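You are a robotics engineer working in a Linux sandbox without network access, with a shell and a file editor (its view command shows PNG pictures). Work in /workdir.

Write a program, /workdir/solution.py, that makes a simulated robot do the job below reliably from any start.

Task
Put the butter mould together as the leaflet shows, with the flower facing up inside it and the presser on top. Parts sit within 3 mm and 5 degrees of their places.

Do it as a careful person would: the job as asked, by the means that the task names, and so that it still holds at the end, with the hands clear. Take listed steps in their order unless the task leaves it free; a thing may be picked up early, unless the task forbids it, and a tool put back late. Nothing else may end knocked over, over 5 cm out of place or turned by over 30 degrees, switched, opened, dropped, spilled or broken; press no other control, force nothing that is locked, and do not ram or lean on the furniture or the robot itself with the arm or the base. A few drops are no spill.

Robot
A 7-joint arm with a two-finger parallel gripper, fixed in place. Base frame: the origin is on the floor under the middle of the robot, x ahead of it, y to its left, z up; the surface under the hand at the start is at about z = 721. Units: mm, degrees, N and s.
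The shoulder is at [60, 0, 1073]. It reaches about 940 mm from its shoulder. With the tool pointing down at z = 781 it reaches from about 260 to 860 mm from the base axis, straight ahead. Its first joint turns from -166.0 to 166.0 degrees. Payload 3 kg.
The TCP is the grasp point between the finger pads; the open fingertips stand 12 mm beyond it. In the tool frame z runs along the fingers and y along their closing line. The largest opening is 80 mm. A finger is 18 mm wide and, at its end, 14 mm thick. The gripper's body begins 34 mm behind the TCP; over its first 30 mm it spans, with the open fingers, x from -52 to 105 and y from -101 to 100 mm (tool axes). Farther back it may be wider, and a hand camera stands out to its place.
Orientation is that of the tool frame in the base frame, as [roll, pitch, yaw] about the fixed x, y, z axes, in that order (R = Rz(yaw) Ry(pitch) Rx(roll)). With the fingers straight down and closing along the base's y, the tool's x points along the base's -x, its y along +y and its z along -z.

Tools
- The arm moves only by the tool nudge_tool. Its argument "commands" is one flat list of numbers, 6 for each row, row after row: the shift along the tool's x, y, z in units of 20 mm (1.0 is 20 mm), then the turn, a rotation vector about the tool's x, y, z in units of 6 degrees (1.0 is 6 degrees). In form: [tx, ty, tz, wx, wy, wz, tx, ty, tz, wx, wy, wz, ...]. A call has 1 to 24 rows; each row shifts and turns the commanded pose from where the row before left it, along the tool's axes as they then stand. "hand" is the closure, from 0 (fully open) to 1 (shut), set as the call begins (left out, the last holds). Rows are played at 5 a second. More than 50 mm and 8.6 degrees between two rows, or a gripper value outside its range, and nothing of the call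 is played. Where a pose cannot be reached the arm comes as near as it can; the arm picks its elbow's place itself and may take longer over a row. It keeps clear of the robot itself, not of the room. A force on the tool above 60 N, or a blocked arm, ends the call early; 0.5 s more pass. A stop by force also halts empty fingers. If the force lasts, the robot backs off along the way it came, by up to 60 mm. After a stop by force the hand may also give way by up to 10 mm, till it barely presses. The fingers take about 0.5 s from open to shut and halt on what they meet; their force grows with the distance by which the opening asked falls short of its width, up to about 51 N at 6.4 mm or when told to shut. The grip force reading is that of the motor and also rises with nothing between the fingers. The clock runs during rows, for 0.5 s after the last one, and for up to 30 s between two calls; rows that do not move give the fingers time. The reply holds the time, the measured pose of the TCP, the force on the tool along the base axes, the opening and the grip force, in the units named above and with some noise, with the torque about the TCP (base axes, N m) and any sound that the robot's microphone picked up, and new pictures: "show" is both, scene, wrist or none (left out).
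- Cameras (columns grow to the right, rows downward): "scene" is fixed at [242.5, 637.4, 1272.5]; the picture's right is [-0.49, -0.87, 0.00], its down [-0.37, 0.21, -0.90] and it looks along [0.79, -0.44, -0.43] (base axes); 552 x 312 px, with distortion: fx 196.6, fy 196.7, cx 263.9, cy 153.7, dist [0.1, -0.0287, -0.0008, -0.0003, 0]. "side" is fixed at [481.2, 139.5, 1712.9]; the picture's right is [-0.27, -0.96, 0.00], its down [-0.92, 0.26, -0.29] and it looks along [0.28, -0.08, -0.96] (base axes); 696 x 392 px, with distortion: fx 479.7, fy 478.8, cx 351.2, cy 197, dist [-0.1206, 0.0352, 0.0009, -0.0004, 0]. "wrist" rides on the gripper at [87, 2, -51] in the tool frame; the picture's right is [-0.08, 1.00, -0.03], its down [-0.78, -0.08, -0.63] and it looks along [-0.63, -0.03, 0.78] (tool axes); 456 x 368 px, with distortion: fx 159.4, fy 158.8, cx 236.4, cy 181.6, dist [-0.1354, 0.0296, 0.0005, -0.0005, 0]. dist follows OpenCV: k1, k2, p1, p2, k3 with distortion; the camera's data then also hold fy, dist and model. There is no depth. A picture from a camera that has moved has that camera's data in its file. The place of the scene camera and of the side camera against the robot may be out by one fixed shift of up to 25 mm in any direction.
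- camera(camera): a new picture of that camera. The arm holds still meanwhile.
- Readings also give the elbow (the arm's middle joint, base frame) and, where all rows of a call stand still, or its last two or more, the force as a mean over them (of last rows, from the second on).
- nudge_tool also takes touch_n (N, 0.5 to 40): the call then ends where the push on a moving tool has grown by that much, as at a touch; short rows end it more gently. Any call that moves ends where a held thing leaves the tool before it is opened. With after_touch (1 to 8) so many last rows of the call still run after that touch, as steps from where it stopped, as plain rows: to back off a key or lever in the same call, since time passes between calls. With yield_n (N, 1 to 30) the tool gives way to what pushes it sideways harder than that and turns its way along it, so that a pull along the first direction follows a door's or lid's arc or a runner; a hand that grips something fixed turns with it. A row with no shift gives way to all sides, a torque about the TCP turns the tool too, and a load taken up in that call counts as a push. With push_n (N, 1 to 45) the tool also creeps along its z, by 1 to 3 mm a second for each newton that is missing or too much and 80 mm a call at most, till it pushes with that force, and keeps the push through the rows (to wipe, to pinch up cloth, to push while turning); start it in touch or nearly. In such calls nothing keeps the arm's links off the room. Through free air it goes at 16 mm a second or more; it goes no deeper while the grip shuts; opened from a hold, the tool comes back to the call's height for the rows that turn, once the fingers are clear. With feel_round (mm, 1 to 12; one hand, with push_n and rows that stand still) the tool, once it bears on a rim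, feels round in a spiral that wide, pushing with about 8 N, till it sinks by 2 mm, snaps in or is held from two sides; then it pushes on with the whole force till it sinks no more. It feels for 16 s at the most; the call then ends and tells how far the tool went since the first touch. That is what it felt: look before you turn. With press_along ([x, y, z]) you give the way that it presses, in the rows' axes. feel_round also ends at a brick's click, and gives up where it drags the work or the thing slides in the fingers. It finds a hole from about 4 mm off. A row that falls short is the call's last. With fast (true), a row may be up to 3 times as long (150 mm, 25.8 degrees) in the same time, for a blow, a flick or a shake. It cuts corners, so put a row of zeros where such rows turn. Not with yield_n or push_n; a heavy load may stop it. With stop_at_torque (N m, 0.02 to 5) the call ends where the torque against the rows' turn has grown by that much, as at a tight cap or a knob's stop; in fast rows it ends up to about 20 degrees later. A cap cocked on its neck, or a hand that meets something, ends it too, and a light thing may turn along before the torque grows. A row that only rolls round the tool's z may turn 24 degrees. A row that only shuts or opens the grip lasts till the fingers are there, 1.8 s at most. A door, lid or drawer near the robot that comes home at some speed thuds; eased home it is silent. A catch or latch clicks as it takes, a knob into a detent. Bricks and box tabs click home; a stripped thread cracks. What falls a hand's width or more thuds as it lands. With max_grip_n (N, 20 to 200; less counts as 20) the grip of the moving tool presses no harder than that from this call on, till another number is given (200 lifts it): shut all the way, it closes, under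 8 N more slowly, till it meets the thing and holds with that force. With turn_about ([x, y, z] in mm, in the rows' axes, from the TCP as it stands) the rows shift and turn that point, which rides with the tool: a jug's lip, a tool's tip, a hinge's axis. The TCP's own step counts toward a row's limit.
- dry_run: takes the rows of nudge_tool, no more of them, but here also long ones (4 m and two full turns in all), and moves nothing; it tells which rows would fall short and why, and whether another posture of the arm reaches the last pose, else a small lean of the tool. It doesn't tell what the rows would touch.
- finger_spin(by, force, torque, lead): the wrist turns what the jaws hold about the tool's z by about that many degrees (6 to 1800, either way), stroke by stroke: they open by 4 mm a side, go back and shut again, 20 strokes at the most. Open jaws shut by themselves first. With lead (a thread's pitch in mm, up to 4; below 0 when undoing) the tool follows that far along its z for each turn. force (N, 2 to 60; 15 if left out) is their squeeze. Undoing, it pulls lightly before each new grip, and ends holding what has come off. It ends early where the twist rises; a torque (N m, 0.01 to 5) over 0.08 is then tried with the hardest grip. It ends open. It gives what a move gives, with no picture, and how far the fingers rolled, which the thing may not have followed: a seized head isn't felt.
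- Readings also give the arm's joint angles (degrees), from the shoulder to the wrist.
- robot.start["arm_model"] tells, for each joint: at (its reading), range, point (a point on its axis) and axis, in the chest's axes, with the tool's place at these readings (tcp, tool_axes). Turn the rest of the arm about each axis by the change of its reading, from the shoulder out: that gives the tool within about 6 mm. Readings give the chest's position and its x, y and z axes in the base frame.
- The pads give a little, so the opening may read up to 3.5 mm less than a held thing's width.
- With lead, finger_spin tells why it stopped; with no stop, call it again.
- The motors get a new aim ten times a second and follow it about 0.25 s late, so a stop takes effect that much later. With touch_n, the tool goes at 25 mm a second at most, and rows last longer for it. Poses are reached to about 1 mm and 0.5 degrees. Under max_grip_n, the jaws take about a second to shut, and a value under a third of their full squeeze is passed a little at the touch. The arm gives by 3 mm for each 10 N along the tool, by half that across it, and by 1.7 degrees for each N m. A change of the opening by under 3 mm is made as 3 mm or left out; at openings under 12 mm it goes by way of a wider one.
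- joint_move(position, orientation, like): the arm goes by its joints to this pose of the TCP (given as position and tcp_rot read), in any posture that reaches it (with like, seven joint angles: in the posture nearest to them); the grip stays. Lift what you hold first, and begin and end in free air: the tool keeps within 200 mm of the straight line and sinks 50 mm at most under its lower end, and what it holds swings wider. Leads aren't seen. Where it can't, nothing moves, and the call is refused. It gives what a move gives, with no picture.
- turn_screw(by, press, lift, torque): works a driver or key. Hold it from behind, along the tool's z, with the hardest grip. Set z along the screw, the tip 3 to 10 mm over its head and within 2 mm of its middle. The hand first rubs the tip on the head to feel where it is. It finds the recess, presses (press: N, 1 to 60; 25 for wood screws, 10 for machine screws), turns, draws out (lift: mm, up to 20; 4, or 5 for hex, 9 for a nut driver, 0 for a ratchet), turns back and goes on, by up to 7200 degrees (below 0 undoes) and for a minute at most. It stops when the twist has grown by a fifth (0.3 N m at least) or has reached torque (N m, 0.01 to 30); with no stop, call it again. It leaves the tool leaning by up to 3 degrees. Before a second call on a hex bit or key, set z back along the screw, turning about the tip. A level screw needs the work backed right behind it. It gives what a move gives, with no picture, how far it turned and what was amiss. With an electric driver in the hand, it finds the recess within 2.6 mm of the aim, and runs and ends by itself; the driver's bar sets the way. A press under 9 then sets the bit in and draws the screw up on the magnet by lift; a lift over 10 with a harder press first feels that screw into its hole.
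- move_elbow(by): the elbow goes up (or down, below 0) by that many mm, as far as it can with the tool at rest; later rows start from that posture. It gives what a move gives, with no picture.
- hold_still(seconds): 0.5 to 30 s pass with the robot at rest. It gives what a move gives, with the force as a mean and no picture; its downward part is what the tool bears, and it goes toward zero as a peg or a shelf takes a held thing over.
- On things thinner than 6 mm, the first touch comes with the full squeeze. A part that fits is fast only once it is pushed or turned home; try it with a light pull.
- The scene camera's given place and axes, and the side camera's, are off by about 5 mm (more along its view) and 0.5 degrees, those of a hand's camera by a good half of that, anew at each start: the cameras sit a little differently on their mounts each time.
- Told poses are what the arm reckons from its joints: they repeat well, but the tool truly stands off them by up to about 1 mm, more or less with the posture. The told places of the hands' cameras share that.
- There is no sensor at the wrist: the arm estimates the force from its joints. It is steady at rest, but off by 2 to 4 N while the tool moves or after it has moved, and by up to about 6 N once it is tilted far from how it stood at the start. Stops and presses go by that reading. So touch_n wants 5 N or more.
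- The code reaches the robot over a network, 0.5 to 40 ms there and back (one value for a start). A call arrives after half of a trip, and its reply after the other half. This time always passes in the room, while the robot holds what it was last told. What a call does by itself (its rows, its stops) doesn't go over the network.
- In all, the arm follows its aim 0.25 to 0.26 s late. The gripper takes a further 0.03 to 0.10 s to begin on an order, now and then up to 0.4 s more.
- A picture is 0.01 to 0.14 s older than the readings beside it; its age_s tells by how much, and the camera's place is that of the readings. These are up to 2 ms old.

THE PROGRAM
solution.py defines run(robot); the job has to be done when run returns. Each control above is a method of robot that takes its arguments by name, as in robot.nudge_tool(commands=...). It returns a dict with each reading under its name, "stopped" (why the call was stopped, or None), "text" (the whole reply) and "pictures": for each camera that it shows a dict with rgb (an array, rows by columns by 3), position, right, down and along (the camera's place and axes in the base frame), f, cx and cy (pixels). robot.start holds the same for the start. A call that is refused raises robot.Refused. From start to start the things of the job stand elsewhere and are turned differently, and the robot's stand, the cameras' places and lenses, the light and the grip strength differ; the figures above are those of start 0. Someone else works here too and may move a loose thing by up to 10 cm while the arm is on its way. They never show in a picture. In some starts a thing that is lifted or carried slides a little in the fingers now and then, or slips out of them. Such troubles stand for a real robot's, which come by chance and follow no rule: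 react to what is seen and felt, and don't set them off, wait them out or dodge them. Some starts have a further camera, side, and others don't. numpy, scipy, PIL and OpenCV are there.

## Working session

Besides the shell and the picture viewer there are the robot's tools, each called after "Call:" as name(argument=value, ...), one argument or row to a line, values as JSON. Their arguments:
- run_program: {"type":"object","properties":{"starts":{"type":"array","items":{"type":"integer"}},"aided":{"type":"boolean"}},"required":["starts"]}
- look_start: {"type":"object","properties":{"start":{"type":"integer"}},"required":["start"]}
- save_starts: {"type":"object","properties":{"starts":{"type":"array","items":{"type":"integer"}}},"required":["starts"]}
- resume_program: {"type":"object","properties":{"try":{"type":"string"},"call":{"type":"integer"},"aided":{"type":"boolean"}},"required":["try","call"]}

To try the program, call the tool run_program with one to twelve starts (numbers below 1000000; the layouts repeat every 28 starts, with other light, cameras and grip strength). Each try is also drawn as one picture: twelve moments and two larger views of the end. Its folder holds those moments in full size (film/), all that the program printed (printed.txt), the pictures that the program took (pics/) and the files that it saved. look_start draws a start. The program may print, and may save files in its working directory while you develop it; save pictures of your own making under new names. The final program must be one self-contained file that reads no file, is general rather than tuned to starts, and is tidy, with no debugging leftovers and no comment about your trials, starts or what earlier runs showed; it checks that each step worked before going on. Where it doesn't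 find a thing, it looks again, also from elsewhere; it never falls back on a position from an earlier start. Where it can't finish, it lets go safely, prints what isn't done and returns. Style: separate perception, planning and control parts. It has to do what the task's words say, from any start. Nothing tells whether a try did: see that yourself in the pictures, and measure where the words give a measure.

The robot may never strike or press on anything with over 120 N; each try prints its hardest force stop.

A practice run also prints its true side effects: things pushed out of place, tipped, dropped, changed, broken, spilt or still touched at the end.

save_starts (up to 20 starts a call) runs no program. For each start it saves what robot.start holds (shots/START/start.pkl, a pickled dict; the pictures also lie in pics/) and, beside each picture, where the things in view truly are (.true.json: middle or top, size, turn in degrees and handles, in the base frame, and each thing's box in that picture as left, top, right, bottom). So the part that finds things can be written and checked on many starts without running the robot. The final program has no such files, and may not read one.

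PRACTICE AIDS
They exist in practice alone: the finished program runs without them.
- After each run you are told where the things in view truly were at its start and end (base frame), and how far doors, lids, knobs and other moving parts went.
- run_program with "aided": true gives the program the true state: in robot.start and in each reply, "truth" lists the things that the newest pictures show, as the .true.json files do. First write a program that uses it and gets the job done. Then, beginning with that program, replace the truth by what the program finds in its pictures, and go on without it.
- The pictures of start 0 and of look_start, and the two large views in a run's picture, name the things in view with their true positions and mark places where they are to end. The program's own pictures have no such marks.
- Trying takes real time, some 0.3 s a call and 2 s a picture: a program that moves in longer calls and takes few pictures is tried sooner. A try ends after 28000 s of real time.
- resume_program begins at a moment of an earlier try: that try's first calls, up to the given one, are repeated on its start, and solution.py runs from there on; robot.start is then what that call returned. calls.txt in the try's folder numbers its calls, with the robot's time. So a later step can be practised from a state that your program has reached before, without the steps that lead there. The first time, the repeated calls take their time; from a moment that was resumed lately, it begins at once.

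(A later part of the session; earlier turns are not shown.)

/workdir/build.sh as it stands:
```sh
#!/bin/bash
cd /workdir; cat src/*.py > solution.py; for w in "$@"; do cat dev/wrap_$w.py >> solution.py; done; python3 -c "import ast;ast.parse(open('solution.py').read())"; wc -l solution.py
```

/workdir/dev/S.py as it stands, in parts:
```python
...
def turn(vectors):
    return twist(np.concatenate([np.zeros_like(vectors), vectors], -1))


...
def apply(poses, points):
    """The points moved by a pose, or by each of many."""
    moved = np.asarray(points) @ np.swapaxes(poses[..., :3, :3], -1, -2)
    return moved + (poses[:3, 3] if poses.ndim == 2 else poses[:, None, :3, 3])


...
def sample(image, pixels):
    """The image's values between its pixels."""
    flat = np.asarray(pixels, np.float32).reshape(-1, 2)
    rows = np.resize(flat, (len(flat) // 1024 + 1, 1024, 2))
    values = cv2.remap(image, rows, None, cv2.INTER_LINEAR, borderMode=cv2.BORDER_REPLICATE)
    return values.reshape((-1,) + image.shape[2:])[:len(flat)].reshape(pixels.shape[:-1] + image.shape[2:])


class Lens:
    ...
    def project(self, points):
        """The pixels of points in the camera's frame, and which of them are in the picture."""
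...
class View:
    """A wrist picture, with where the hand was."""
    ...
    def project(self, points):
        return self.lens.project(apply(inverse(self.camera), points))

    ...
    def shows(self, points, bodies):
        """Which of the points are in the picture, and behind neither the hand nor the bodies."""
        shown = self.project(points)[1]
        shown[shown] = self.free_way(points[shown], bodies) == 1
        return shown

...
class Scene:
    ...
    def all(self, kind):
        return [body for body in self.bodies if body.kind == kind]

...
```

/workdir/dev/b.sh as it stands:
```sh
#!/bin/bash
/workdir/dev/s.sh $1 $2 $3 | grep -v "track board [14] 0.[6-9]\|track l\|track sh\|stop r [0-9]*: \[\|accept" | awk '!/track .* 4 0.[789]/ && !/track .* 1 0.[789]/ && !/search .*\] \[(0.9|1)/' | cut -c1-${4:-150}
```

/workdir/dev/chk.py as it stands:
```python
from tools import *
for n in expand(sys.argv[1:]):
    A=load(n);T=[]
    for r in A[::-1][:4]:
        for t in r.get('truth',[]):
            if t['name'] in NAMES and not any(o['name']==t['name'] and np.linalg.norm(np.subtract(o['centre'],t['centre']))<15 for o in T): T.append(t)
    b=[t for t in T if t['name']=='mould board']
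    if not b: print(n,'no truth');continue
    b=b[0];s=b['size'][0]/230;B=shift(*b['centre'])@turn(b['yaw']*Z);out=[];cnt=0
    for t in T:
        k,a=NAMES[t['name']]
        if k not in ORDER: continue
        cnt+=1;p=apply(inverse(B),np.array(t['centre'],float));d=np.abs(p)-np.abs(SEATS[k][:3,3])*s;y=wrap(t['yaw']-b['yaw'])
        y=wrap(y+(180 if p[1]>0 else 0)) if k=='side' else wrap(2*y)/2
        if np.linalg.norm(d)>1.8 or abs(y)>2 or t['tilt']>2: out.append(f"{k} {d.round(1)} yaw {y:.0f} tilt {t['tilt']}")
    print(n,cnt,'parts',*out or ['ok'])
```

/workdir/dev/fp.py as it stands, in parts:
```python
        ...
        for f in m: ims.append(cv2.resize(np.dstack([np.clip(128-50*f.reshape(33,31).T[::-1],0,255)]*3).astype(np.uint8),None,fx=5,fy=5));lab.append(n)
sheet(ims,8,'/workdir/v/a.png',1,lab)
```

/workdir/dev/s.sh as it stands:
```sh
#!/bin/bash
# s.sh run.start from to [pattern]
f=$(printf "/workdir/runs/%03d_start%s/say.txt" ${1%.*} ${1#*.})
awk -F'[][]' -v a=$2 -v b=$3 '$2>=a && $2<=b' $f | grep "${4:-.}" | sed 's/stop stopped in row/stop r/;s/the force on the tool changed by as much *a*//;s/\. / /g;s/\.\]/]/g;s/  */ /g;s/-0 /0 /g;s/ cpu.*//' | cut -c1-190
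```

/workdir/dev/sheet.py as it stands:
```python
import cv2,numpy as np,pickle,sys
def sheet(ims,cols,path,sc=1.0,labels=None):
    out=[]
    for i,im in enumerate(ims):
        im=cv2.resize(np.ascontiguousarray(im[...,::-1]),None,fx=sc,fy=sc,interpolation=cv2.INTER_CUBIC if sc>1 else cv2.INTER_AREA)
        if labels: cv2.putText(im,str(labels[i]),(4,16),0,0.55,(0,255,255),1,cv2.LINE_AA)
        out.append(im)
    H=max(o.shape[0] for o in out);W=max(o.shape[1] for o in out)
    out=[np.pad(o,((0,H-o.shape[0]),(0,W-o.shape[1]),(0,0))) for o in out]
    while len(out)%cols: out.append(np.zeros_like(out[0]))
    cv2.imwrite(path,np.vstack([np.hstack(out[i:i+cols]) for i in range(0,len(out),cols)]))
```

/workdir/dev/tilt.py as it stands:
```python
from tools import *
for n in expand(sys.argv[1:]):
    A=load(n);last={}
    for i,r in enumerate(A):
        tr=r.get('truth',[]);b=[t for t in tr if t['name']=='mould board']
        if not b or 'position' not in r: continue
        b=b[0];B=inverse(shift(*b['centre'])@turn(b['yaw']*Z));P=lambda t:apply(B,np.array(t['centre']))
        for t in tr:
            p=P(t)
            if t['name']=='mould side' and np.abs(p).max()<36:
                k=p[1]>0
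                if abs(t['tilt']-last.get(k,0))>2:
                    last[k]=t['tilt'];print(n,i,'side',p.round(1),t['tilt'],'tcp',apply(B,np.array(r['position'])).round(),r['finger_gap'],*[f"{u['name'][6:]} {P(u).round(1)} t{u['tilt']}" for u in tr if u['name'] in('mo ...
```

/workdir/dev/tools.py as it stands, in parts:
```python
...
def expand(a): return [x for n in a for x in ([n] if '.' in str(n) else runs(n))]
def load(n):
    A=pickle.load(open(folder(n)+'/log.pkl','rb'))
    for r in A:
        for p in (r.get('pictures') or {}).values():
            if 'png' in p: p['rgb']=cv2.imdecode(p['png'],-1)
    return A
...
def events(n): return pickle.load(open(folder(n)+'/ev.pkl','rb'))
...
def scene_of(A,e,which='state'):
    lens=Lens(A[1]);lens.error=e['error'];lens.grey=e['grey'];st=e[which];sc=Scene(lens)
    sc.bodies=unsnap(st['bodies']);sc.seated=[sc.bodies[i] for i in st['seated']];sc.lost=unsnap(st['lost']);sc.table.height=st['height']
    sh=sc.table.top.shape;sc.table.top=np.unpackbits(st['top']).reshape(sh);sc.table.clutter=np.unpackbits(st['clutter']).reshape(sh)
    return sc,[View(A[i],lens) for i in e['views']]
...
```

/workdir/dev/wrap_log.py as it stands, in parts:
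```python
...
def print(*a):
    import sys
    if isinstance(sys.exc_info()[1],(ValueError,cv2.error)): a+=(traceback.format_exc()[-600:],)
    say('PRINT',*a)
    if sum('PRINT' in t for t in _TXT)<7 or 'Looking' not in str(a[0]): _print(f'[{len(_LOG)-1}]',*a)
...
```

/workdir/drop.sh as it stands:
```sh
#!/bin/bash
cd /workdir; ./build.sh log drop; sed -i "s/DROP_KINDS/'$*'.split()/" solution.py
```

```bash
cd /workdir/dev && python3 chk.py 16; python3 tilt.py 16 | cut -c1-220; ./b.sh 16.40 78 141; ./b.sh 16.50 95 120
```

```text
16.33 8 parts ok
16.40 8 parts ok
16.45 8 parts ok
16.46 8 parts ok
16.47 8 parts ok
16.48 8 parts ok
16.49 8 parts yoke [-0.6  1.8 -0.4] yaw 1 tilt 0
16.50 8 parts ok
16.52 8 parts ok
16.53 8 parts ok
16.40 77 side [  0.6 -32.6  32. ] 7 tcp [-52.  -0.  50.] 9.3 end [52.4 -0.8 36. ] t0 end [-51.8  -1.3  36. ] t0  plate [ 0.7 -0.8 18. ] t0
16.40 83 side [  0.7 -29.8  32. ] 0 tcp [  0. -30.  49.] 11.2 end [52.4 -0.8 36. ] t0 end [-51.8  -1.3  36. ] t0  plate [ 0.7 -0.8 18. ] t0
[85] PRINT straightened [ 0 0 18] 41.34
[86] MOVE yoke [ 562 -248 746] up [ 0 0 1] grip [ 0 0 21] [ 0 -1 0] lean 0 0 open 33 [ 482 0 24 -147] [551 0 37 48] to board [0 0 1]
[89] track yoke 1 0.66 [ 0.4 0.3 0 0 0 -0.2]
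[96] let go yoke [-0.4 0 -0.3 0.1 -0.1 -0.3] [ 37 42 -32 105 32 42 28]
[99] MOVE yoke [ 866 -284 746] up [0 0 1] grip [26 1 8] [-0.06 0.97 -0.23] lean 20 20 open 33 [714 15 43 -99] [455 40 32 83] to None [0 0 1]
[109] let go yoke [-81.4 267.9 -47.5 0.1 0 61 ] [ -2 39 -36 126 65 47 69]
[112] MOVE yoke [ 483 -278 746] up [0 0 1] grip [-2 0 22] [ 0 -1 0] lean 10 10 open 33 [452 18 28 -41] [486 9 40 29] to board [0 0 1]
[122] let go yoke [-0.2 0.2 0 0.1 0.1 0.1] [ 19 29 -23 122 26 42 17]
[125] MOVE presser [810 46 765] up [0 0 1] grip [ 0 0 23] [1 0 0] lean 0 0 open 46 [668 0 51 45] [ 499 0 32 -137] to board [0 0 1]
[135] let go presser [-0.6 0.4 -0.2 0.1 0.2 0 ] [ -3 29 5 119 -4 32 -134]
[141] UPDATE todo 0 missing []
[96] let go yoke [ 0.2 0 0.1 0.2 0 -0.2] [ 52 24 -41 140 15 28 -68]
[99] MOVE yoke [ 787 -270 740] up [ 0 0 1] grip [-1 0 22] [0 1 0] lean 5 5 open 34 [679 1 46 -13] [507 9 30 -77] to board [0 0 1]
[102] track yoke 1 0.68 [-0.8 0 0 0 0 -0.2]
[108] let go yoke [-0.1 -0.6 2.7 -0.1 0 0.1] [ 24 34 -26 116 34 35 -94]
[110] PRINT Looking again: the yoke doesn't seem to sit right.
[115] UPDATE todo 1 missing []
[116] MOVE presser [ 662 -173 760] up [0 0 1] grip [ 0 0 24] [1 0 0] lean 0 0 open 48 [545 0 33 -96] [445 0 27 -66] to board [0 0 1]
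```

```bash
cd /workdir/dev && ./b.sh 16.49 25 200 170
```

```text
[33] let go side [-0.3 -0.3 0.5 0.2 -0.2 -0.1] [ 4 31 -3 122 4 27 -80]
[36] MOVE side [706 260 763] up [0 0 1] grip [ 0 0 18] [ 0 -1 0] lean 10 10 open 32 [ 592 13 31 -124] [443 22 27 -56] to board [0 0 1]
[42] stop r 3: the held thing left the tool; the commande [697.9, 248.0, 871.8] [-1.1, 1.0, -0.2] 0.00
[42] let go side [-252.4 79.2 85.2 0.1 0.4 75.6] [ 14 35 9 101 -20 39 -118]
[42] PRINT Looking again: the side has slipped out of the fingers.
[47] UPDATE todo 6 missing []
[48] MOVE side [705 260 763] up [0 0 1] grip [ 0 0 18] [ 0 -1 0] lean 10 10 open 32 [ 591 13 30 -124] [443 22 27 -56] to board [ 0 0 1]
[58] let go side [-0.4 0.8 0.1 0.1 0.1 -0.1] [ 11 26 -8 132 -14 26 -62]
[61] MOVE end [ 713 -105 758] up [0 0 1] grip [ 0 0 14] [ 0 -1 0] lean 5 5 open 30 [597 3 43 23] [466 1 30 6] to board [0 0 1]
[70] let go end [0.1 0.1 0 0.1 0.1 0.2] [ 11 29 -14 126 15 31 -4]
[73] MOVE end [746 -59 758] up [ 0 0 1] grip [ 0 0 14] [0 1 0] lean 5 5 open 30 [623 3 47 28] [489 3 33 15] to board [0 0 1]
[79] stop r 4: the held thing left the tool; the commande [703.1, -20.7, 864.6] [-0.2, 0.0, -1.1] 0.00
[79] let go end [107.1 43.1 76.1 0.6 -0.2 -16.3] [ 12 34 -16 102 15 50 16]
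[79] PRINT Looking again: the end has slipped out of the fingers.
[84] search end [ 789 -174 730] [0 1 0] [0.87]
[84] search presser [856 -70 765] [0 0 1] [0.88]
[84] UPDATE todo 4 missing []
[85] MOVE end [ 789 -174 730] up [0 1 -0] grip [ 0 10 -17] [1 0 0] lean 5 5 open 76 [659 7 43 -69] [ 434 3 21 -170] to None [0 1 0]
[95] let go end [-252.7 211.8 -43.4 84.3 -37.8 -37.6] [ 17 34 21 132 -29 23 -147]
[98] MOVE end [405 320 730] up [ 0 1 -0] grip [20 11 0] [0 0 1] lean 20 70 open 74 [ 426 60 23 -137] [609 31 100 -18] to None [ 1 0 0]
[104] stop r 7: the held thing left the tool; the commande [412.3, 314.6, 799.9] [-0.4, -1.1, 0.6] 0.00
[104] let go end [-252.8 213.4 5.7 51.2 -61.3 -20.9] [ 41 24 3 129 -16 46 -50]
[104] PRINT Looking again: the end has slipped out of the fingers.
[109] UPDATE todo 4 missing []
[110] MOVE end [403 315 730] up [0 1 -0] grip [20 11 0] [0 0 1] lean 20 70 open 74 [ 423 66 21 -135] [609 31 100 -18] to None [ 1 0 0]
[119] let go end [-253.8 211.2 -21.4 9 -89.6 9.3] [ 72 56 -16 92 -20 95 -26]
[122] MOVE end [405 320 753] up [ 1 0 0] grip [19 0 24] [ 0 -1 -0] lean 70 20 open 30 [379 115 68 -5] [ 665 8 71 -161] to short stand [ 0 0 1]
[131] let go end [134 -33.9 -14.4 0.2 -0.1 -22.4] [ -43 70 50 70 -40 78 -140]
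[134] MOVE end [ 714 -102 758] up [0 0 1] grip [ 0 0 14] [ 0 -1 0] lean 5 5 open 30 [ 567 4 29 -152] [489 3 33 15] to board [0 0 1]
[144] let go end [ 0.4 -0.7 0.1 0 -0.1 -0.2] [-25 36 30 120 -27 36 36]
[147] MOVE yoke [ 529 -273 746] up [ 0 0 1] grip [ 1 0 22] [ 0 -1 -0] lean 5 5 open 33 [ 482 3 29 -165] [ 462 1 34 -175] to board [0 0 1]
[152] stop r 3: the held thing left the tool; the commande [529.2, -272.0, 783.7] [-0.6, -0.2, -0.7] 0.00
[152] let go yoke [ -12.7 -219.6 -32 0 -0.1 -36.2] [ -80 44 48 121 -48 43 -132]
[152] PRINT Looking again: the yoke has slipped out of the fingers.
[157] search yoke [ 526 -271 746] [ 0 0 1] [0.85 0.84 0.61 0.59]
[157] UPDATE todo 3 missing []
[158] MOVE yoke [ 526 -271 746] up [ 0 0 1] grip [-1 0 22] [0 1 0] lean 5 5 open 33 [ 477 5 29 -156] [ 462 1 34 -176] to board [0 0 1]
[165] stop r 5: the held thing left the tool; the commande [543.4, -208.8, 860.3] [-0.3, 0.7, -0.5] 0.00
[165] let go yoke [ 12.3 155.5 44.7 0.2 0 -33.9] [ -87 39 63 126 -45 50 -128]
[165] PRINT Looking again: the yoke has slipped out of the fingers.
[170] search presser [858 -68 765] [0 0 1] [0.82 0.81 0.8 0.77]
[170] search yoke [ 529 -235 746] [0 0 1] [0.82 0.82 0.77 0.76]
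[170] UPDATE todo 3 missing []
[171] MOVE yoke [ 529 -235 746] up [0 0 1] grip [ 1 0 22] [0 1 0] lean 5 5 open 33 [464 4 27 20] [462 1 34 4] to board [0 0 1]
[180] let go yoke [ 0.4 0.1 -0.4 0 0.1 0 ] [-48 32 40 126 -32 39 27]
[183] MOVE yoke [ 670 -230 746] up [ 0 0 1] grip [ 0 0 21] [0 1 0] lean 0 0 open 33 [573 0 34 -64] [ 476 0 29 -160] to board [0 0 1]
[192] let go yoke [-0.4 0 0.1 0.1 0.1 -0.2] [ -52 52 62 120 -64 51 -120]
[195] out of reach, approached as far as the arm can row 1
[196] MOVE presser [858 -69 765] up [0 0 1] grip [ 0 0 23] [ 0 -1 0] lean 11 10 open 47 [ 683 1 42 -177] [465 18 33 -61] to board [ 0 0 1]
[197] track presser 1 0.66 [-3.2 -1.6 0.1 0 0 -0.3]
```

```bash
cd /workdir && cat dev/wrap_drop.py && ./drop.sh plate yoke presser
```

```text
# ---- development wrapper: lets parts fall on purpose, to practise the recovery
_DROP=DROP_KINDS
_get=_Robot.__getattr__
def _dropper(s,n):
    f=_get(s,n)
    if n!='nudge_tool': return f
    def g(**k):
        job=_JOB[0] if _JOB else None;c=list(k['commands']);rows=len(c)//6
        if job and job.part and job.part.kind in _DROP and rows>=7 and 'touch_n' not in k:
            rng=np.random.default_rng(int(abs(sum(s.start['position'])*1000+s.start['pictures']['wrist']['f']*100))+len(_LOG))
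            _DROP.remove(job.part.kind);cut=int(rng.integers(2,rows-3));say('PRINT DROP',job.part.kind,cut,rows)
            r=f(commands=c[:6*cut]);r=f(commands=c[6*cut:6*cut+18],hand=max(0,1-(r['finger_gap']+14)/80))
            r=dict(f(commands=[0]*12,hand=1));r['stopped']='the held thing left the tool';return r
        return f(**k)
    return g
_Robot.__getattr__=_dropper
1932 solution.py
```

Call:
run_program(
  starts=[42,54,55,56,57,59],
  aided=true,
)

```text
start 42: the program ran to its end; ended at 544 s after 224 calls; force stops 0; side effects: none; picture: runs/017_start42/film.png
truly, at the start (base frame, mm): mould board middle [603.0, 117.0, 725.0], turned 134.0 degrees; mould side middle [599.0, 355.0, 751.0], turned 178.0 degrees; mould end middle [818.0, -45.0, 746.0], turned 124.0 degrees; mould yoke middle [758.0, -196.0, 734.0], turned -27.0 degrees; mould side middle [601.0, 410.0, 751.0], turned -2.0 degrees; mould end middle [849.0, -92.0, 746.0], turned 124.0 degrees; mould yoke middle [513.0, -64.0, 734.0], turned 40.0 degrees; flower plate middle [830.0, 241.0, 722.0], turned -126.0 degrees; butter presser middle [777.0, 59.0, 753.0], turned 92.0 degrees
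truly, at the end (base frame, mm): mould board middle [515.0, 153.0, 725.0], turned 134.0 degrees; mould side middle [535.0, 173.0, 756.0], turned 134.0 degrees; mould end middle [550.0, 116.0, 761.0], turned 134.0 degrees; mould yoke middle [467.0, 203.0, 781.0], turned -46.0 degrees; mould side middle [494.0, 133.0, 756.0], turned -46.0 degrees; mould end middle [479.0, 190.0, 761.0], turned -46.0 degrees; mould yoke middle [562.0, 103.0, 781.0], turned 134.0 degrees; flower plate middle [515.0, 153.0, 743.0], turned 134.0 degrees; butter presser middle [514.0, 153.0, 788.0], turned 133.0 degrees; long drying stand middle [600.0, 384.0, 723.0], turned -2.0 degrees; short drying stand middle [833.0, -68.0, 723.0], turned -56.0 degrees
[20] Looking again: the plate has slipped out of the fingers.
[125] Looking again: the yoke has slipped out of the fingers.
[190] Looking again: the presser has slipped out of the fingers.
calls 225 cpu 79

start 54: the program ran to its end; ended at 739 s after 253 calls; force stops 0; side effects: none; picture: runs/017_start54/film.png
truly, at the start (base frame, mm): mould board middle [595.0, 271.0, 725.0], turned 1.0 degrees; mould side middle [568.0, 454.0, 751.0], turned -179.0 degrees; mould end middle [732.0, 106.0, 746.0], turned 91.0 degrees; mould yoke middle [664.0, 104.0, 734.0], turned -171.0 degrees; mould side middle [567.0, 510.0, 751.0], turned 1.0 degrees; mould end middle [733.0, 50.0, 746.0], turned 91.0 degrees; mould yoke middle [468.0, 49.0, 734.0], turned 74.0 degrees; flower plate middle [787.0, 320.0, 722.0], turned -13.0 degrees; butter presser middle [767.0, 218.0, 753.0], turned -125.0 degrees; long drying stand middle [567.0, 482.0, 723.0], turned 1.0 degrees
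truly, at the end (base frame, mm): mould board middle [595.0, 272.0, 725.0], turned 1.0 degrees; mould side middle [594.0, 301.0, 757.0], turned -179.0 degrees; mould end middle [544.0, 271.0, 761.0], turned 1.0 degrees; mould yoke middle [664.0, 273.0, 781.0], turned -179.0 degrees; mould side middle [595.0, 243.0, 757.0], turned 1.0 degrees; mould end middle [646.0, 272.0, 761.0], turned 1.0 degrees; mould yoke middle [525.0, 270.0, 781.0], turned 1.0 degrees; flower plate middle [595.0, 272.0, 743.0], turned 1.0 degrees; butter presser middle [595.0, 271.0, 788.0], turned 1.0 degrees; long drying stand middle [567.0, 484.0, 723.0], turned 1.0 degrees; short drying stand middle [732.0, 77.0, 723.0], turned -90.0 degrees; butter mould leaflet middle [993.0, 258.0, 852.0], turned -90.0 degrees
[21] Looking again: the plate has slipped out of the fingers.
[98] Looking again: the yoke has slipped out of the fingers.
[122] Looking again: the yoke is not where it was.
calls 254 cpu 157

start 55: the program ran to its end; ended at 608 s after 251 calls; force stops 0; side effects: none; picture: runs/017_start55/film.png
truly, at the start (base frame, mm): mould board middle [664.0, 26.0, 722.0], turned 77.0 degrees; mould side middle [647.0, 231.0, 749.0], turned 156.0 degrees; mould end middle [740.0, -182.0, 744.0], turned 117.0 degrees; mould yoke middle [839.0, 74.0, 732.0], turned 74.0 degrees; mould side middle [671.0, 284.0, 749.0], turned -24.0 degrees; mould end middle [766.0, -234.0, 744.0], turned 117.0 degrees; mould yoke middle [489.0, -145.0, 732.0], turned -34.0 degrees; flower plate middle [846.0, 215.0, 719.0], turned 95.0 degrees; butter presser middle [801.0, -59.0, 751.0], turned 93.0 degrees; long drying stand middle [659.0, 257.0, 720.0], turned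 -24.0 degrees; short drying stand middle [753.0, -208.0, 720.0], turned -63.0 degrees
truly, at the end (base frame, mm): mould board middle [663.0, 26.0, 722.0], turned 76.0 degrees; mould side middle [693.0, 20.0, 755.0], turned 77.0 degrees; mould end middle [651.0, -25.0, 760.0], turned 77.0 degrees; mould yoke middle [680.0, 97.0, 780.0], turned -103.0 degrees; mould side middle [634.0, 33.0, 755.0], turned -103.0 degrees; mould end middle [675.0, 79.0, 760.0], turned 77.0 degrees; mould yoke middle [646.0, -45.0, 780.0], turned 77.0 degrees; flower plate middle [663.0, 27.0, 740.0], turned -103.0 degrees; butter presser middle [664.0, 27.0, 788.0], turned -104.0 degrees; short drying stand middle [753.0, -206.0, 720.0], turned -62.0 degrees; long drying stand middle [658.0, 255.0, 720.0], turned -25.0 degrees; butter mould leaflet middle [1008.0, 38.0, 843.0], turned -93.0 degrees
[20] Looking again: the plate has slipped out of the fingers.
[110] Looking again: the yoke has slipped out of the fingers.
[148] Looking again: the yoke has slipped out of the fingers.
calls 252 cpu 104

start 56: the program ran to its end; ended at 858 s after 300 calls; force stops 0; side effects: none; picture: runs/017_start56/film.png
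truly, at the start (base frame, mm): mould board middle [689.0, 40.0, 731.0], turned -72.0 degrees; mould side middle [745.0, 292.0, 758.0], turned 145.0 degrees; mould end middle [833.0, -127.0, 753.0], turned 82.0 degrees; mould yoke middle [574.0, -147.0, 741.0], turned -100.0 degrees; mould side middle [777.0, 339.0, 758.0], turned -35.0 degrees; mould end middle [825.0, -183.0, 753.0], turned 82.0 degrees; mould yoke middle [731.0, -135.0, 741.0], turned 157.0 degrees; flower plate middle [813.0, 147.0, 728.0], turned 172.0 degrees; butter presser middle [888.0, 10.0, 759.0], turned 82.0 degrees
truly, at the end (base frame, mm): mould board middle [689.0, 40.0, 731.0], turned -72.0 degrees; mould side middle [717.0, 49.0, 763.0], turned 108.0 degrees; mould end middle [673.0, 89.0, 768.0], turned -71.0 degrees; mould yoke middle [667.0, 107.0, 788.0], turned -72.0 degrees; mould side middle [661.0, 31.0, 763.0], turned -72.0 degrees; mould end middle [705.0, -9.0, 768.0], turned 108.0 degrees; mould yoke middle [711.0, -27.0, 788.0], turned 108.0 degrees; flower plate middle [690.0, 40.0, 749.0], turned -72.0 degrees; butter presser middle [688.0, 40.0, 795.0], turned -71.0 degrees; short drying stand middle [829.0, -154.0, 729.0], turned -98.0 degrees; long drying stand middle [761.0, 316.0, 729.0], turned -35.0 degrees; butter mould leaflet middle [1042.0, 40.0, 850.0], turned -87.0 degrees
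[21] Looking again: the plate has slipped out of the fingers.
[97] Looking again: the yoke has slipped out of the fingers.
[109] Looking again: the yoke has slipped out of the fingers.
[123] Looking again: the yoke has slipped out of the fingers.
calls 301 cpu 150

start 57: the program ran to its end; ended at 536 s after 225 calls; force stops 0; side effects: none; picture: runs/017_start57/film.png
truly, at the start (base frame, mm): mould board middle [673.0, 125.0, 722.0], turned -104.0 degrees; mould side middle [726.0, 275.0, 748.0], turned 163.0 degrees; mould end middle [698.0, -113.0, 743.0], turned 104.0 degrees; mould yoke middle [733.0, -261.0, 731.0], turned 100.0 degrees; mould side middle [743.0, 329.0, 748.0], turned -17.0 degrees; mould end middle [711.0, -168.0, 743.0], turned 104.0 degrees; mould yoke middle [531.0, -57.0, 731.0], turned -21.0 degrees; flower plate middle [531.0, 126.0, 719.0], turned 82.0 degrees; butter presser middle [861.0, 183.0, 750.0], turned 162.0 degrees; long drying stand middle [735.0, 302.0, 720.0], turned -17.0 degrees
truly, at the end (base frame, mm): mould board middle [673.0, 125.0, 722.0], turned -104.0 degrees; mould side middle [645.0, 131.0, 753.0], turned -104.0 degrees; mould end middle [660.0, 74.0, 758.0], turned 76.0 degrees; mould yoke middle [690.0, 192.0, 778.0], turned 76.0 degrees; mould side middle [701.0, 117.0, 753.0], turned 76.0 degrees; mould end middle [685.0, 174.0, 758.0], turned 76.0 degrees; mould yoke middle [656.0, 57.0, 778.0], turned -104.0 degrees; flower plate middle [673.0, 125.0, 739.0], turned 76.0 degrees; butter presser middle [673.0, 124.0, 785.0], turned -104.0 degrees; short drying stand middle [704.0, -140.0, 720.0], turned -76.0 degrees; long drying stand middle [735.0, 302.0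, 720.0], turned -17.0 degrees; butter mould leaflet middle [1036.0, 141.0, 846.0], turned -94.0 degrees
[20] Looking again: the plate has slipped out of the fingers.
[106] Looking again: the yoke has slipped out of the fingers.
[170] Looking again: the presser has slipped out of the fingers.
calls 226 cpu 85

start 59: the program ran to its end; ended at 465 s after 191 calls; force stops 0; side effects: none; picture: runs/017_start59/film.png
truly, at the start (base frame, mm): mould board middle [573.0, 88.0, 738.0], turned -172.0 degrees; mould side middle [655.0, 250.0, 764.0], turned 176.0 degrees; mould end middle [822.0, -75.0, 760.0], turned 125.0 degrees; mould yoke middle [706.0, -38.0, 747.0], turned -79.0 degrees; mould side middle [659.0, 307.0, 764.0], turned -4.0 degrees; mould end middle [855.0, -121.0, 760.0], turned 126.0 degrees; mould yoke middle [498.0, -101.0, 747.0], turned 87.0 degrees; flower plate middle [847.0, 247.0, 735.0], turned 144.0 degrees; butter presser middle [859.0, 84.0, 766.0], turned 175.0 degrees
truly, at the end (base frame, mm): mould board middle [574.0, 88.0, 738.0], turned -173.0 degrees; mould side middle [570.0, 118.0, 770.0], turned -173.0 degrees; mould end middle [626.0, 95.0, 775.0], turned -172.0 degrees; mould yoke middle [504.0, 79.0, 795.0], turned 8.0 degrees; mould side middle [578.0, 59.0, 770.0], turned 8.0 degrees; mould end middle [522.0, 81.0, 775.0], turned -172.0 degrees; mould yoke middle [645.0, 98.0, 795.0], turned -173.0 degrees; flower plate middle [575.0, 89.0, 756.0], turned -172.0 degrees; butter presser middle [575.0, 88.0, 802.0], turned 8.0 degrees; short drying stand middle [838.0, -98.0, 736.0], turned -55.0 degrees; long drying stand middle [658.0, 281.0, 736.0], turned -4.0 degrees
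[21] Looking again: the plate has slipped out of the fingers.
[94] straightened [ 0.  0. 18.] 41.408602703047386
[104] Looking again: the yoke has slipped out of the fingers.
calls 192 cpu 74
```

```bash
cd /workdir/dev && python3 chk.py 17; for s in 42 54 55 56 57 59; do echo == $s; ./s.sh 17.$s 0 400 "MOVE\|PRINT" | sed 's/grip.*lean/lean/;s/open.*to/to/' | grep -v "side\|end" | cut -c1-110; done; cat > pl.py <<'E'
from tools import *
for n in expand(sys.argv[1:]):
    A=load(n);last=None;out=[]
    for i,r in enumerate(A):
        for t in r.get('truth',[]):
            if t['name']=='flower plate':
                k=round(t['tilt']/45)*45
                if k!=last: out.append((i,t['tilt']));last=k
    print(n,out)
E
python3 pl.py 17
```

```text
17.42 8 parts ok
17.54 8 parts ok
17.55 8 parts ok
17.56 8 parts ok
17.57 8 parts ok
17.59 8 parts ok
== 42
[12] MOVE plate [830 241 722] up [ 0 0 1] lean 10 10 to board [0 0 1]
[17] PRINT DROP plate 10 17
[20] PRINT Looking again: the plate has slipped out of the fingers.
[26] MOVE plate [729 197 722] up [ 0 0 -1] lean 20 70 to None [-1 0 0]
[38] MOVE plate [285 440 760] up [-1 0 0] lean 50 40 to None [0 0 1]
[54] MOVE plate [285 441 722] up [0 0 1] lean 10 10 to board [0 0 1]
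[116] MOVE yoke [513 -63 734] up [0 0 1] lean 10 10 to board [0 0 1]
[122] PRINT DROP yoke 2 17
[125] PRINT Looking again: the yoke has slipped out of the fingers.
[131] MOVE yoke [507 -65 721] up [0 1 -0] lean 20 70 to None [ 1 0 0]
[144] MOVE yoke [ 535 -155 762] up [ 1 0 -0] lean 45 45 to None [0 0 1]
[158] MOVE yoke [ 536 -154 734] up [0 0 1] lean 10 10 to board [0 0 1]
[170] MOVE yoke [ 756 -195 734] up [ 0 0 1] lean 10 10 to board [0 0 1]
[182] MOVE presser [778 58 753] up [0 0 1] lean 5 5 to board [0 0 1]
[187] PRINT DROP presser 7 14
[190] PRINT Looking again: the presser has slipped out of the fingers.
[196] MOVE presser [744 112 732] up [ 0 1 -0.2] lean 14 85 to None [0 0 1]
[209] MOVE presser [ 536 -155 753] up [0 0 1] lean 5 5 to board [0 0 1]
== 54
[12] MOVE plate [787 321 722] up [ 0 0 1] lean 15 15 to board [0 0 1]
[18] PRINT DROP plate 18 24
[21] PRINT Looking again: the plate has slipped out of the fingers.
[27] MOVE plate [674 261 743] up [0 0 1] lean 0 0 to board [ 0 0 1]
[90] MOVE yoke [468 49 734] up [0 0 1] lean 10 10 to board [0 0 1]
[95] PRINT DROP yoke 7 15
[98] PRINT Looking again: the yoke has slipped out of the fingers.
[103] NOMOVE yoke [576 166 721] [0 1 0]
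[104] MOVE yoke [664 105 734] up [0 0 1] lean 0 0 to board [0 0 1]
[115] NOMOVE yoke [576 166 721] [0 1 0]
[122] PRINT Looking again: the yoke is not where it was.
[128] MOVE yoke [564 112 721] up [0 1 0] lean 15 75 to None [ 1 0 0]
[140] MOVE yoke [511 20 762] up [ 1 0 -0] lean 60 30 to None [0 0 1]
[152] MOVE yoke [510 19 734] up [0 0 1] lean 10 10 to board [0 0 1]
[165] MOVE presser [767 219 753] up [ 0 0 1] lean 0 0 to board [0 0 1]
[170] PRINT DROP presser 16 22
[173] PRINT Looking again: the presser has slipped out of the fingers.
[210] MOVE presser [613 260 830] up [0.2 0.2 1 ] lean 7 10 to None [0 0 1]
[223] MOVE presser [510 20 753] up [0 0 1] lean 10 10 to board [ 0 0 1]
[230] PRINT Looking again: the arm didn't get there (stopped in row 5: the held thing left the tool; the comma
[231] PRINT Looking again: the presser has slipped out of the fingers.
[237] MOVE presser [513 19 753] up [0 0 1] lean 10 10 to board [ 0 0 1]
== 55
[12] MOVE plate [846 215 720] up [0 0 1] lean 9 9 to None [0 0 1]
[17] PRINT DROP plate 2 24
[20] PRINT Looking again: the plate has slipped out of the fingers.
[26] MOVE plate [846 215 720] up [0 0 1] lean 9 9 to None [0 0 1]
[40] MOVE plate [365 355 720] up [0 0 1] lean 10 10 to board [ 0 0 1]
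[102] MOVE yoke [ 489 -145 732] up [0 0 1] lean 15 15 to board [0 0 1]
[107] PRINT DROP yoke 5 15
[110] PRINT Looking again: the yoke has slipped out of the fingers.
[116] MOVE yoke [ 569 -109 731] up [-0.2 1 -0.1] lean 29 75 to None [ 1 0 0]
[129] MOVE yoke [ 486 -275 762] up [ 1 0 -0] lean 45 45 to None [0 0 1]
[142] MOVE yoke [ 486 -275 732] up [0 0 1] lean 5 5 to board [ 0 0 1]
[148] PRINT Looking again: the yoke has slipped out of the fingers.
[154] MOVE yoke [ 530 -222 732] up [0 0 1] lean 5 5 to board [0 0 1]
[166] MOVE yoke [839 74 732] up [ 0 0 1] lean 10 10 to board [0 0 1]
[183] MOVE presser [802 -58 752] up [0 0 1] lean 0 0 to board [0 0 1]
[188] PRINT DROP presser 6 11
[191] PRINT Looking again: the presser has slipped out of the fingers.
[197] MOVE presser [786 -39 730] up [0 1 -0.2] lean 17 90 to None [0 0 1]
[203] PRINT Looking again: the presser has slipped out of the fingers.
[209] MOVE presser [742 29 744] up [0 1 0.2] lean 32 16 to None [ 0 1 -0.2]
[223] MOVE presser [ 486 -276 731] up [ 0 1 -0.2] lean 49 50 to None [0 0 1]
[236] MOVE presser [ 487 -272 752] up [ 0 0 1] lean 5 5 to board [0 0 1]
== 56
[12] MOVE plate [814 147 728] up [0 0 1] lean 10 10 to board [0 0 1]
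[18] PRINT DROP plate 6 12
[21] PRINT Looking again: the plate has slipped out of the fingers.
[27] MOVE plate [735 77 749] up [0 0 1] lean 0 0 to board [0 0 1]
[89] MOVE yoke [ 575 -147 741] up [0 0 1] lean 0 0 to board [0 0 1]
[94] PRINT DROP yoke 8 12
[97] PRINT Looking again: the yoke has slipped out of the fingers.
[103] MOVE yoke [588 129 727] up [0 1 -0] lean 40 50 to None [-1 0 0]
[109] PRINT Looking again: the yoke has slipped out of the fingers.
[115] MOVE yoke [ 433 -131 727] up [0 1 0] lean 20 70 to None [-1 0 0]
[123] PRINT Looking again: the yoke has slipped out of the fingers.
[139] MOVE yoke [ 459 -194 727] up [0 1 -0] lean 20 70 to None [ 1 0 0]
[147] PRINT Looking again: the yoke has slipped out of the fingers.
[153] MOVE yoke [ 518 -215 728] up [ 0 1 -0] lean 45 45 to None [-1 0 0]
[167] MOVE yoke [ 505 -266 770] up [-1 0 0] lean 40 50 to None [0 0 1]
[180] MOVE yoke [ 504 -264 742] up [0 0 1] lean 10 10 to board [ 0 0 1]
[193] MOVE yoke [ 731 -135 741] up [ 0 0 1] lean 0 0 to board [ 0 0 1]
[205] MOVE presser [889 10 759] up [0 0 1] lean 20 20 to board [ 0 0 1]
[210] PRINT DROP presser 11 24
[213] PRINT Looking again: the presser has slipped out of the fingers.
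[228] NOMOVE presser [765 116 748] [-0.24 -0.91 -0.34]
[228] PRINT Looking again: there is no way to take the presser.
[233] NOMOVE presser [765 116 744] [-0.24 -0.91 -0.33]
[233] PRINT Looking again: there is no way to take the presser.
[238] NOMOVE presser [765 116 744] [-0.24 -0.91 -0.33]
[238] PRINT Looking again: there is no way to take the presser.
[253] NOMOVE presser [765 116 746] [-0.24 -0.91 -0.35]
[260] PRINT Looking again: the presser is not where it was.
[265] NOMOVE presser [768 120 740] [ 0 0.99 -0.16]
[273] MOVE presser [781 166 740] up [0 1 -0.2] lean 49 50 to None [0 0 1]
[279] PRINT Looking again: the presser has slipped out of the fingers.
[285] MOVE presser [ 614 -260 761] up [0 0 1] lean 0 0 to board [ 0 0 1]
== 57
[12] MOVE plate [532 127 719] up [0 0 1] lean 10 10 to board [0 0 1]
[17] PRINT DROP plate 4 8
[20] PRINT Looking again: the plate has slipped out of the fingers.
[26] MOVE plate [639 126 740] up [0 0 1] lean 10 10 to None [0 0 1]
[38] MOVE plate [425 305 719] up [0 0 1] lean 10 10 to board [0 0 1]
[98] MOVE yoke [532 -56 731] up [ 0 0 1] lean 10 10 to board [0 0 1]
[103] PRINT DROP yoke 12 17
[106] PRINT Looking again: the yoke has slipped out of the fingers.
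[112] MOVE yoke [522 15 718] up [ 0 1 -0] lean 10 80 to None [ 1 0 0]
[125] MOVE yoke [424 306 759] up [ 1 0 -0] lean 60 30 to None [0 0 1]
[137] MOVE yoke [426 304 731] up [0 0 1] lean 10 10 to board [0 0 1]
[149] MOVE yoke [ 734 -260 731] up [0 0 1] lean 0 0 to board [0 0 1]
[161] MOVE presser [862 184 749] up [ 0 0 1] lean 20 20 to board [ 0 0 1]
[167] PRINT DROP presser 12 18
[170] PRINT Looking again: the presser has slipped out of the fingers.
[175] NOMOVE presser [879 183 729] [0 0.99 -0.16]
[185] MOVE presser [788 24 729] up [0 1 -0.2] lean 4 4 to None [ 0 1 -0.2]
[197] MOVE presser [426 305 729] up [ 0 1 -0.2] lean 49 50 to None [0 0 1]
[210] MOVE presser [424 306 749] up [ 0 0 1] lean 10 10 to board [0 0 1]
== 59
[12] MOVE plate [848 248 735] up [0 0 1] lean 20 20 to board [0 0 1]
[18] PRINT DROP plate 16 24
[21] PRINT Looking again: the plate has slipped out of the fingers.
[27] MOVE plate [658 132 756] up [0 0 1] lean 0 0 to board [0 0 1]
[94] PRINT straightened [ 0 0 18] 41.41
[95] MOVE yoke [ 498 -100 747] up [0 0 1] lean 10 10 to board [0 0 1]
[101] PRINT DROP yoke 5 17
[104] PRINT Looking again: the yoke has slipped out of the fingers.
[110] MOVE yoke [541 -63 734] up [0 1 0] lean 10 80 to None [ 1 0 0]
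[123] MOVE yoke [ 475 -186 776] up [ 1 0 -0] lean 45 45 to None [0 0 1]
[136] MOVE yoke [ 474 -185 747] up [0 0 1] lean 10 10 to board [ 0 0 1]
[148] MOVE yoke [706 -38 747] up [0 0 1] lean 10 10 to board [0 0 1]
[160] MOVE presser [861 85 766] up [0 0 1] lean 15 15 to board [0 0 1]
[165] PRINT DROP presser 2 24
[168] PRINT Looking again: the presser has slipped out of the fingers.
[174] MOVE presser [862 87 766] up [ 0 0 1] lean 15 15 to board [0 0 1]
17.42 [(0, 0), (19, 180), (32, 90), (46, 32), (47, 14)]
17.54 [(0, 0)]
17.55 [(0, 0)]
17.56 [(0, 0)]
17.57 [(0, 0)]
17.59 [(0, 0)]
```

```bash
cd /workdir/dev && cat > lf4.py <<'E'
from tools import *
ims=[]
for n in expand(['15','16'])[:20]:
    A,E=load(n),events(n);e=[e for e in E if e['what']=='survey'][0];sc,_=scene_of(A,e)
    L=sc.all('leaflet')
    if not L: continue
    L=L[0];u,v=np.meshgrid(np.linspace(-200,200,400),np.linspace(156,-156,312))
    P=apply(L.pose,apply(turn(-36*X),np.stack([u,u*0-1,v],-1).reshape(-1,3))*L.size)
    best=np.zeros(len(P));im=np.zeros((len(P),3))
    for i,r in enumerate(A):
        if 'wrist' in (r.get('pictures') or {}) and r['finger_gap']>20:
            V=View(r,sc.lens);px,ok=V.project(P[::97])
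            if ok.mean()<0.5: continue
            px,ok=V.project(P);ok&=px[:,1]<V.lens.extent[1]*0.62
            g=px.reshape(312,400,2);a=np.gradient(g,axis=0);b=np.gradient(g,axis=1);s=np.abs(a[...,0]*b[...,1]-a[...,1]*b[...,0]).ravel()
            q=ok*(s[ok].mean() if ok.any() else 0)*ok.mean()**2
            m=q>best;im[m]=sample(V.rgb,px)[m];best[m]=q[m]
    im=np.ascontiguousarray(im.reshape(312,400,3).astype(np.uint8));cv2.putText(im,n,(5,300),0,0.6,(255,0,0),2);ims.append(im)
while len(ims)%5: ims.append(ims[0]*0)
cv2.imwrite('/workdir/v/a.png',np.vstack([np.hstack(ims[i:i+5]) for i in range(0,len(ims),5)])[...,::-1])
E
timeout 500 python3 lf4.py
```

```text
(no output)
```

View /workdir/v/a.png

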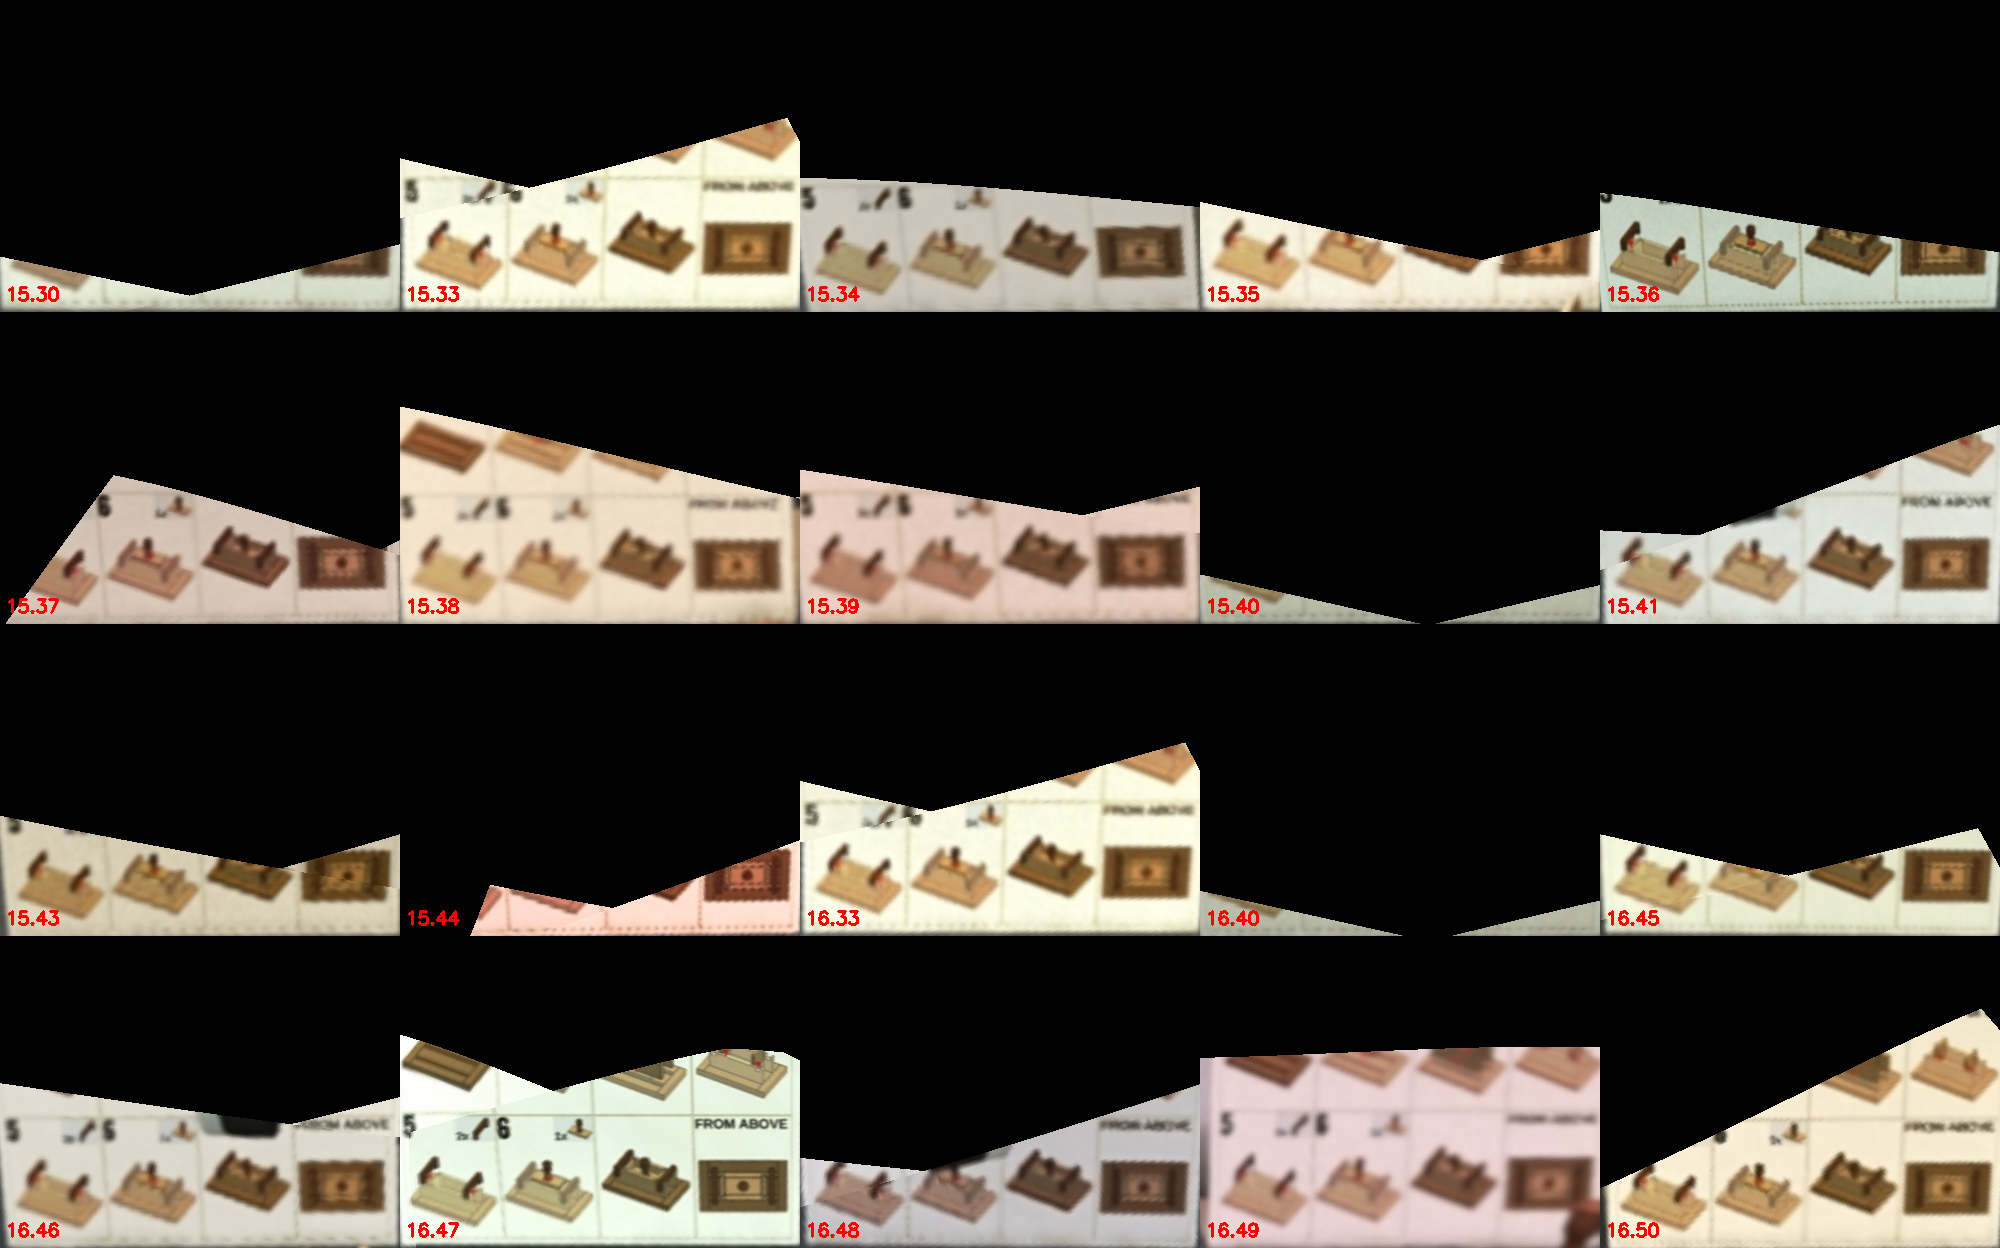

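```bash
cd /workdir/dev && cat > lf4.py <<'E'
from tools import *
ims=[]
for n in expand(['15','16','17']):
    if n in('16.33','16.40') or len(ims)>=24: continue
    A,E=load(n),events(n);e=[e for e in E if e['what']=='survey'][0];sc,_=scene_of(A,e)
    L=sc.all('leaflet')
    if not L: continue
    L=L[0];H,W=200,480;u,v=np.meshgrid(np.linspace(-200,200,W),np.linspace(140,-26,H))
    P=apply(L.pose,apply(turn(-36*X),np.stack([u,u*0-1,v],-1).reshape(-1,3))*L.size)
    best=np.zeros(len(P));im=np.zeros((len(P),3))
    for i,r in enumerate(A):
        if 'wrist' in (r.get('pictures') or {}) and r['finger_gap']>20:
            V=View(r,sc.lens)
            if V.shows(P[::97],[]).mean()<0.3: continue
            px,_=V.project(P);ok=V.shows(P,[])
            g=px.reshape(H,W,2);a=np.gradient(g,axis=0);b=np.gradient(g,axis=1);s=np.abs(a[...,0]*b[...,1]-a[...,1]*b[...,0]).ravel()
            q=ok*s[ok].mean()*ok.mean()
            m=q>best;im[m]=sample(V.rgb,px)[m];best[m]=q[m]
    im=np.ascontiguousarray(im.reshape(H,W,3).astype(np.uint8));cv2.putText(im,n,(5,18),0,0.6,(255,0,0),2);ims.append(im)
while len(ims)%4: ims.append(ims[0]*0)
cv2.imwrite('/workdir/v/a.png',np.vstack([np.hstack(ims[i:i+4]) for i in range(0,len(ims),4)])[...,::-1])
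E
timeout 550 python3 lf4.py
```

```text
(no output)
```

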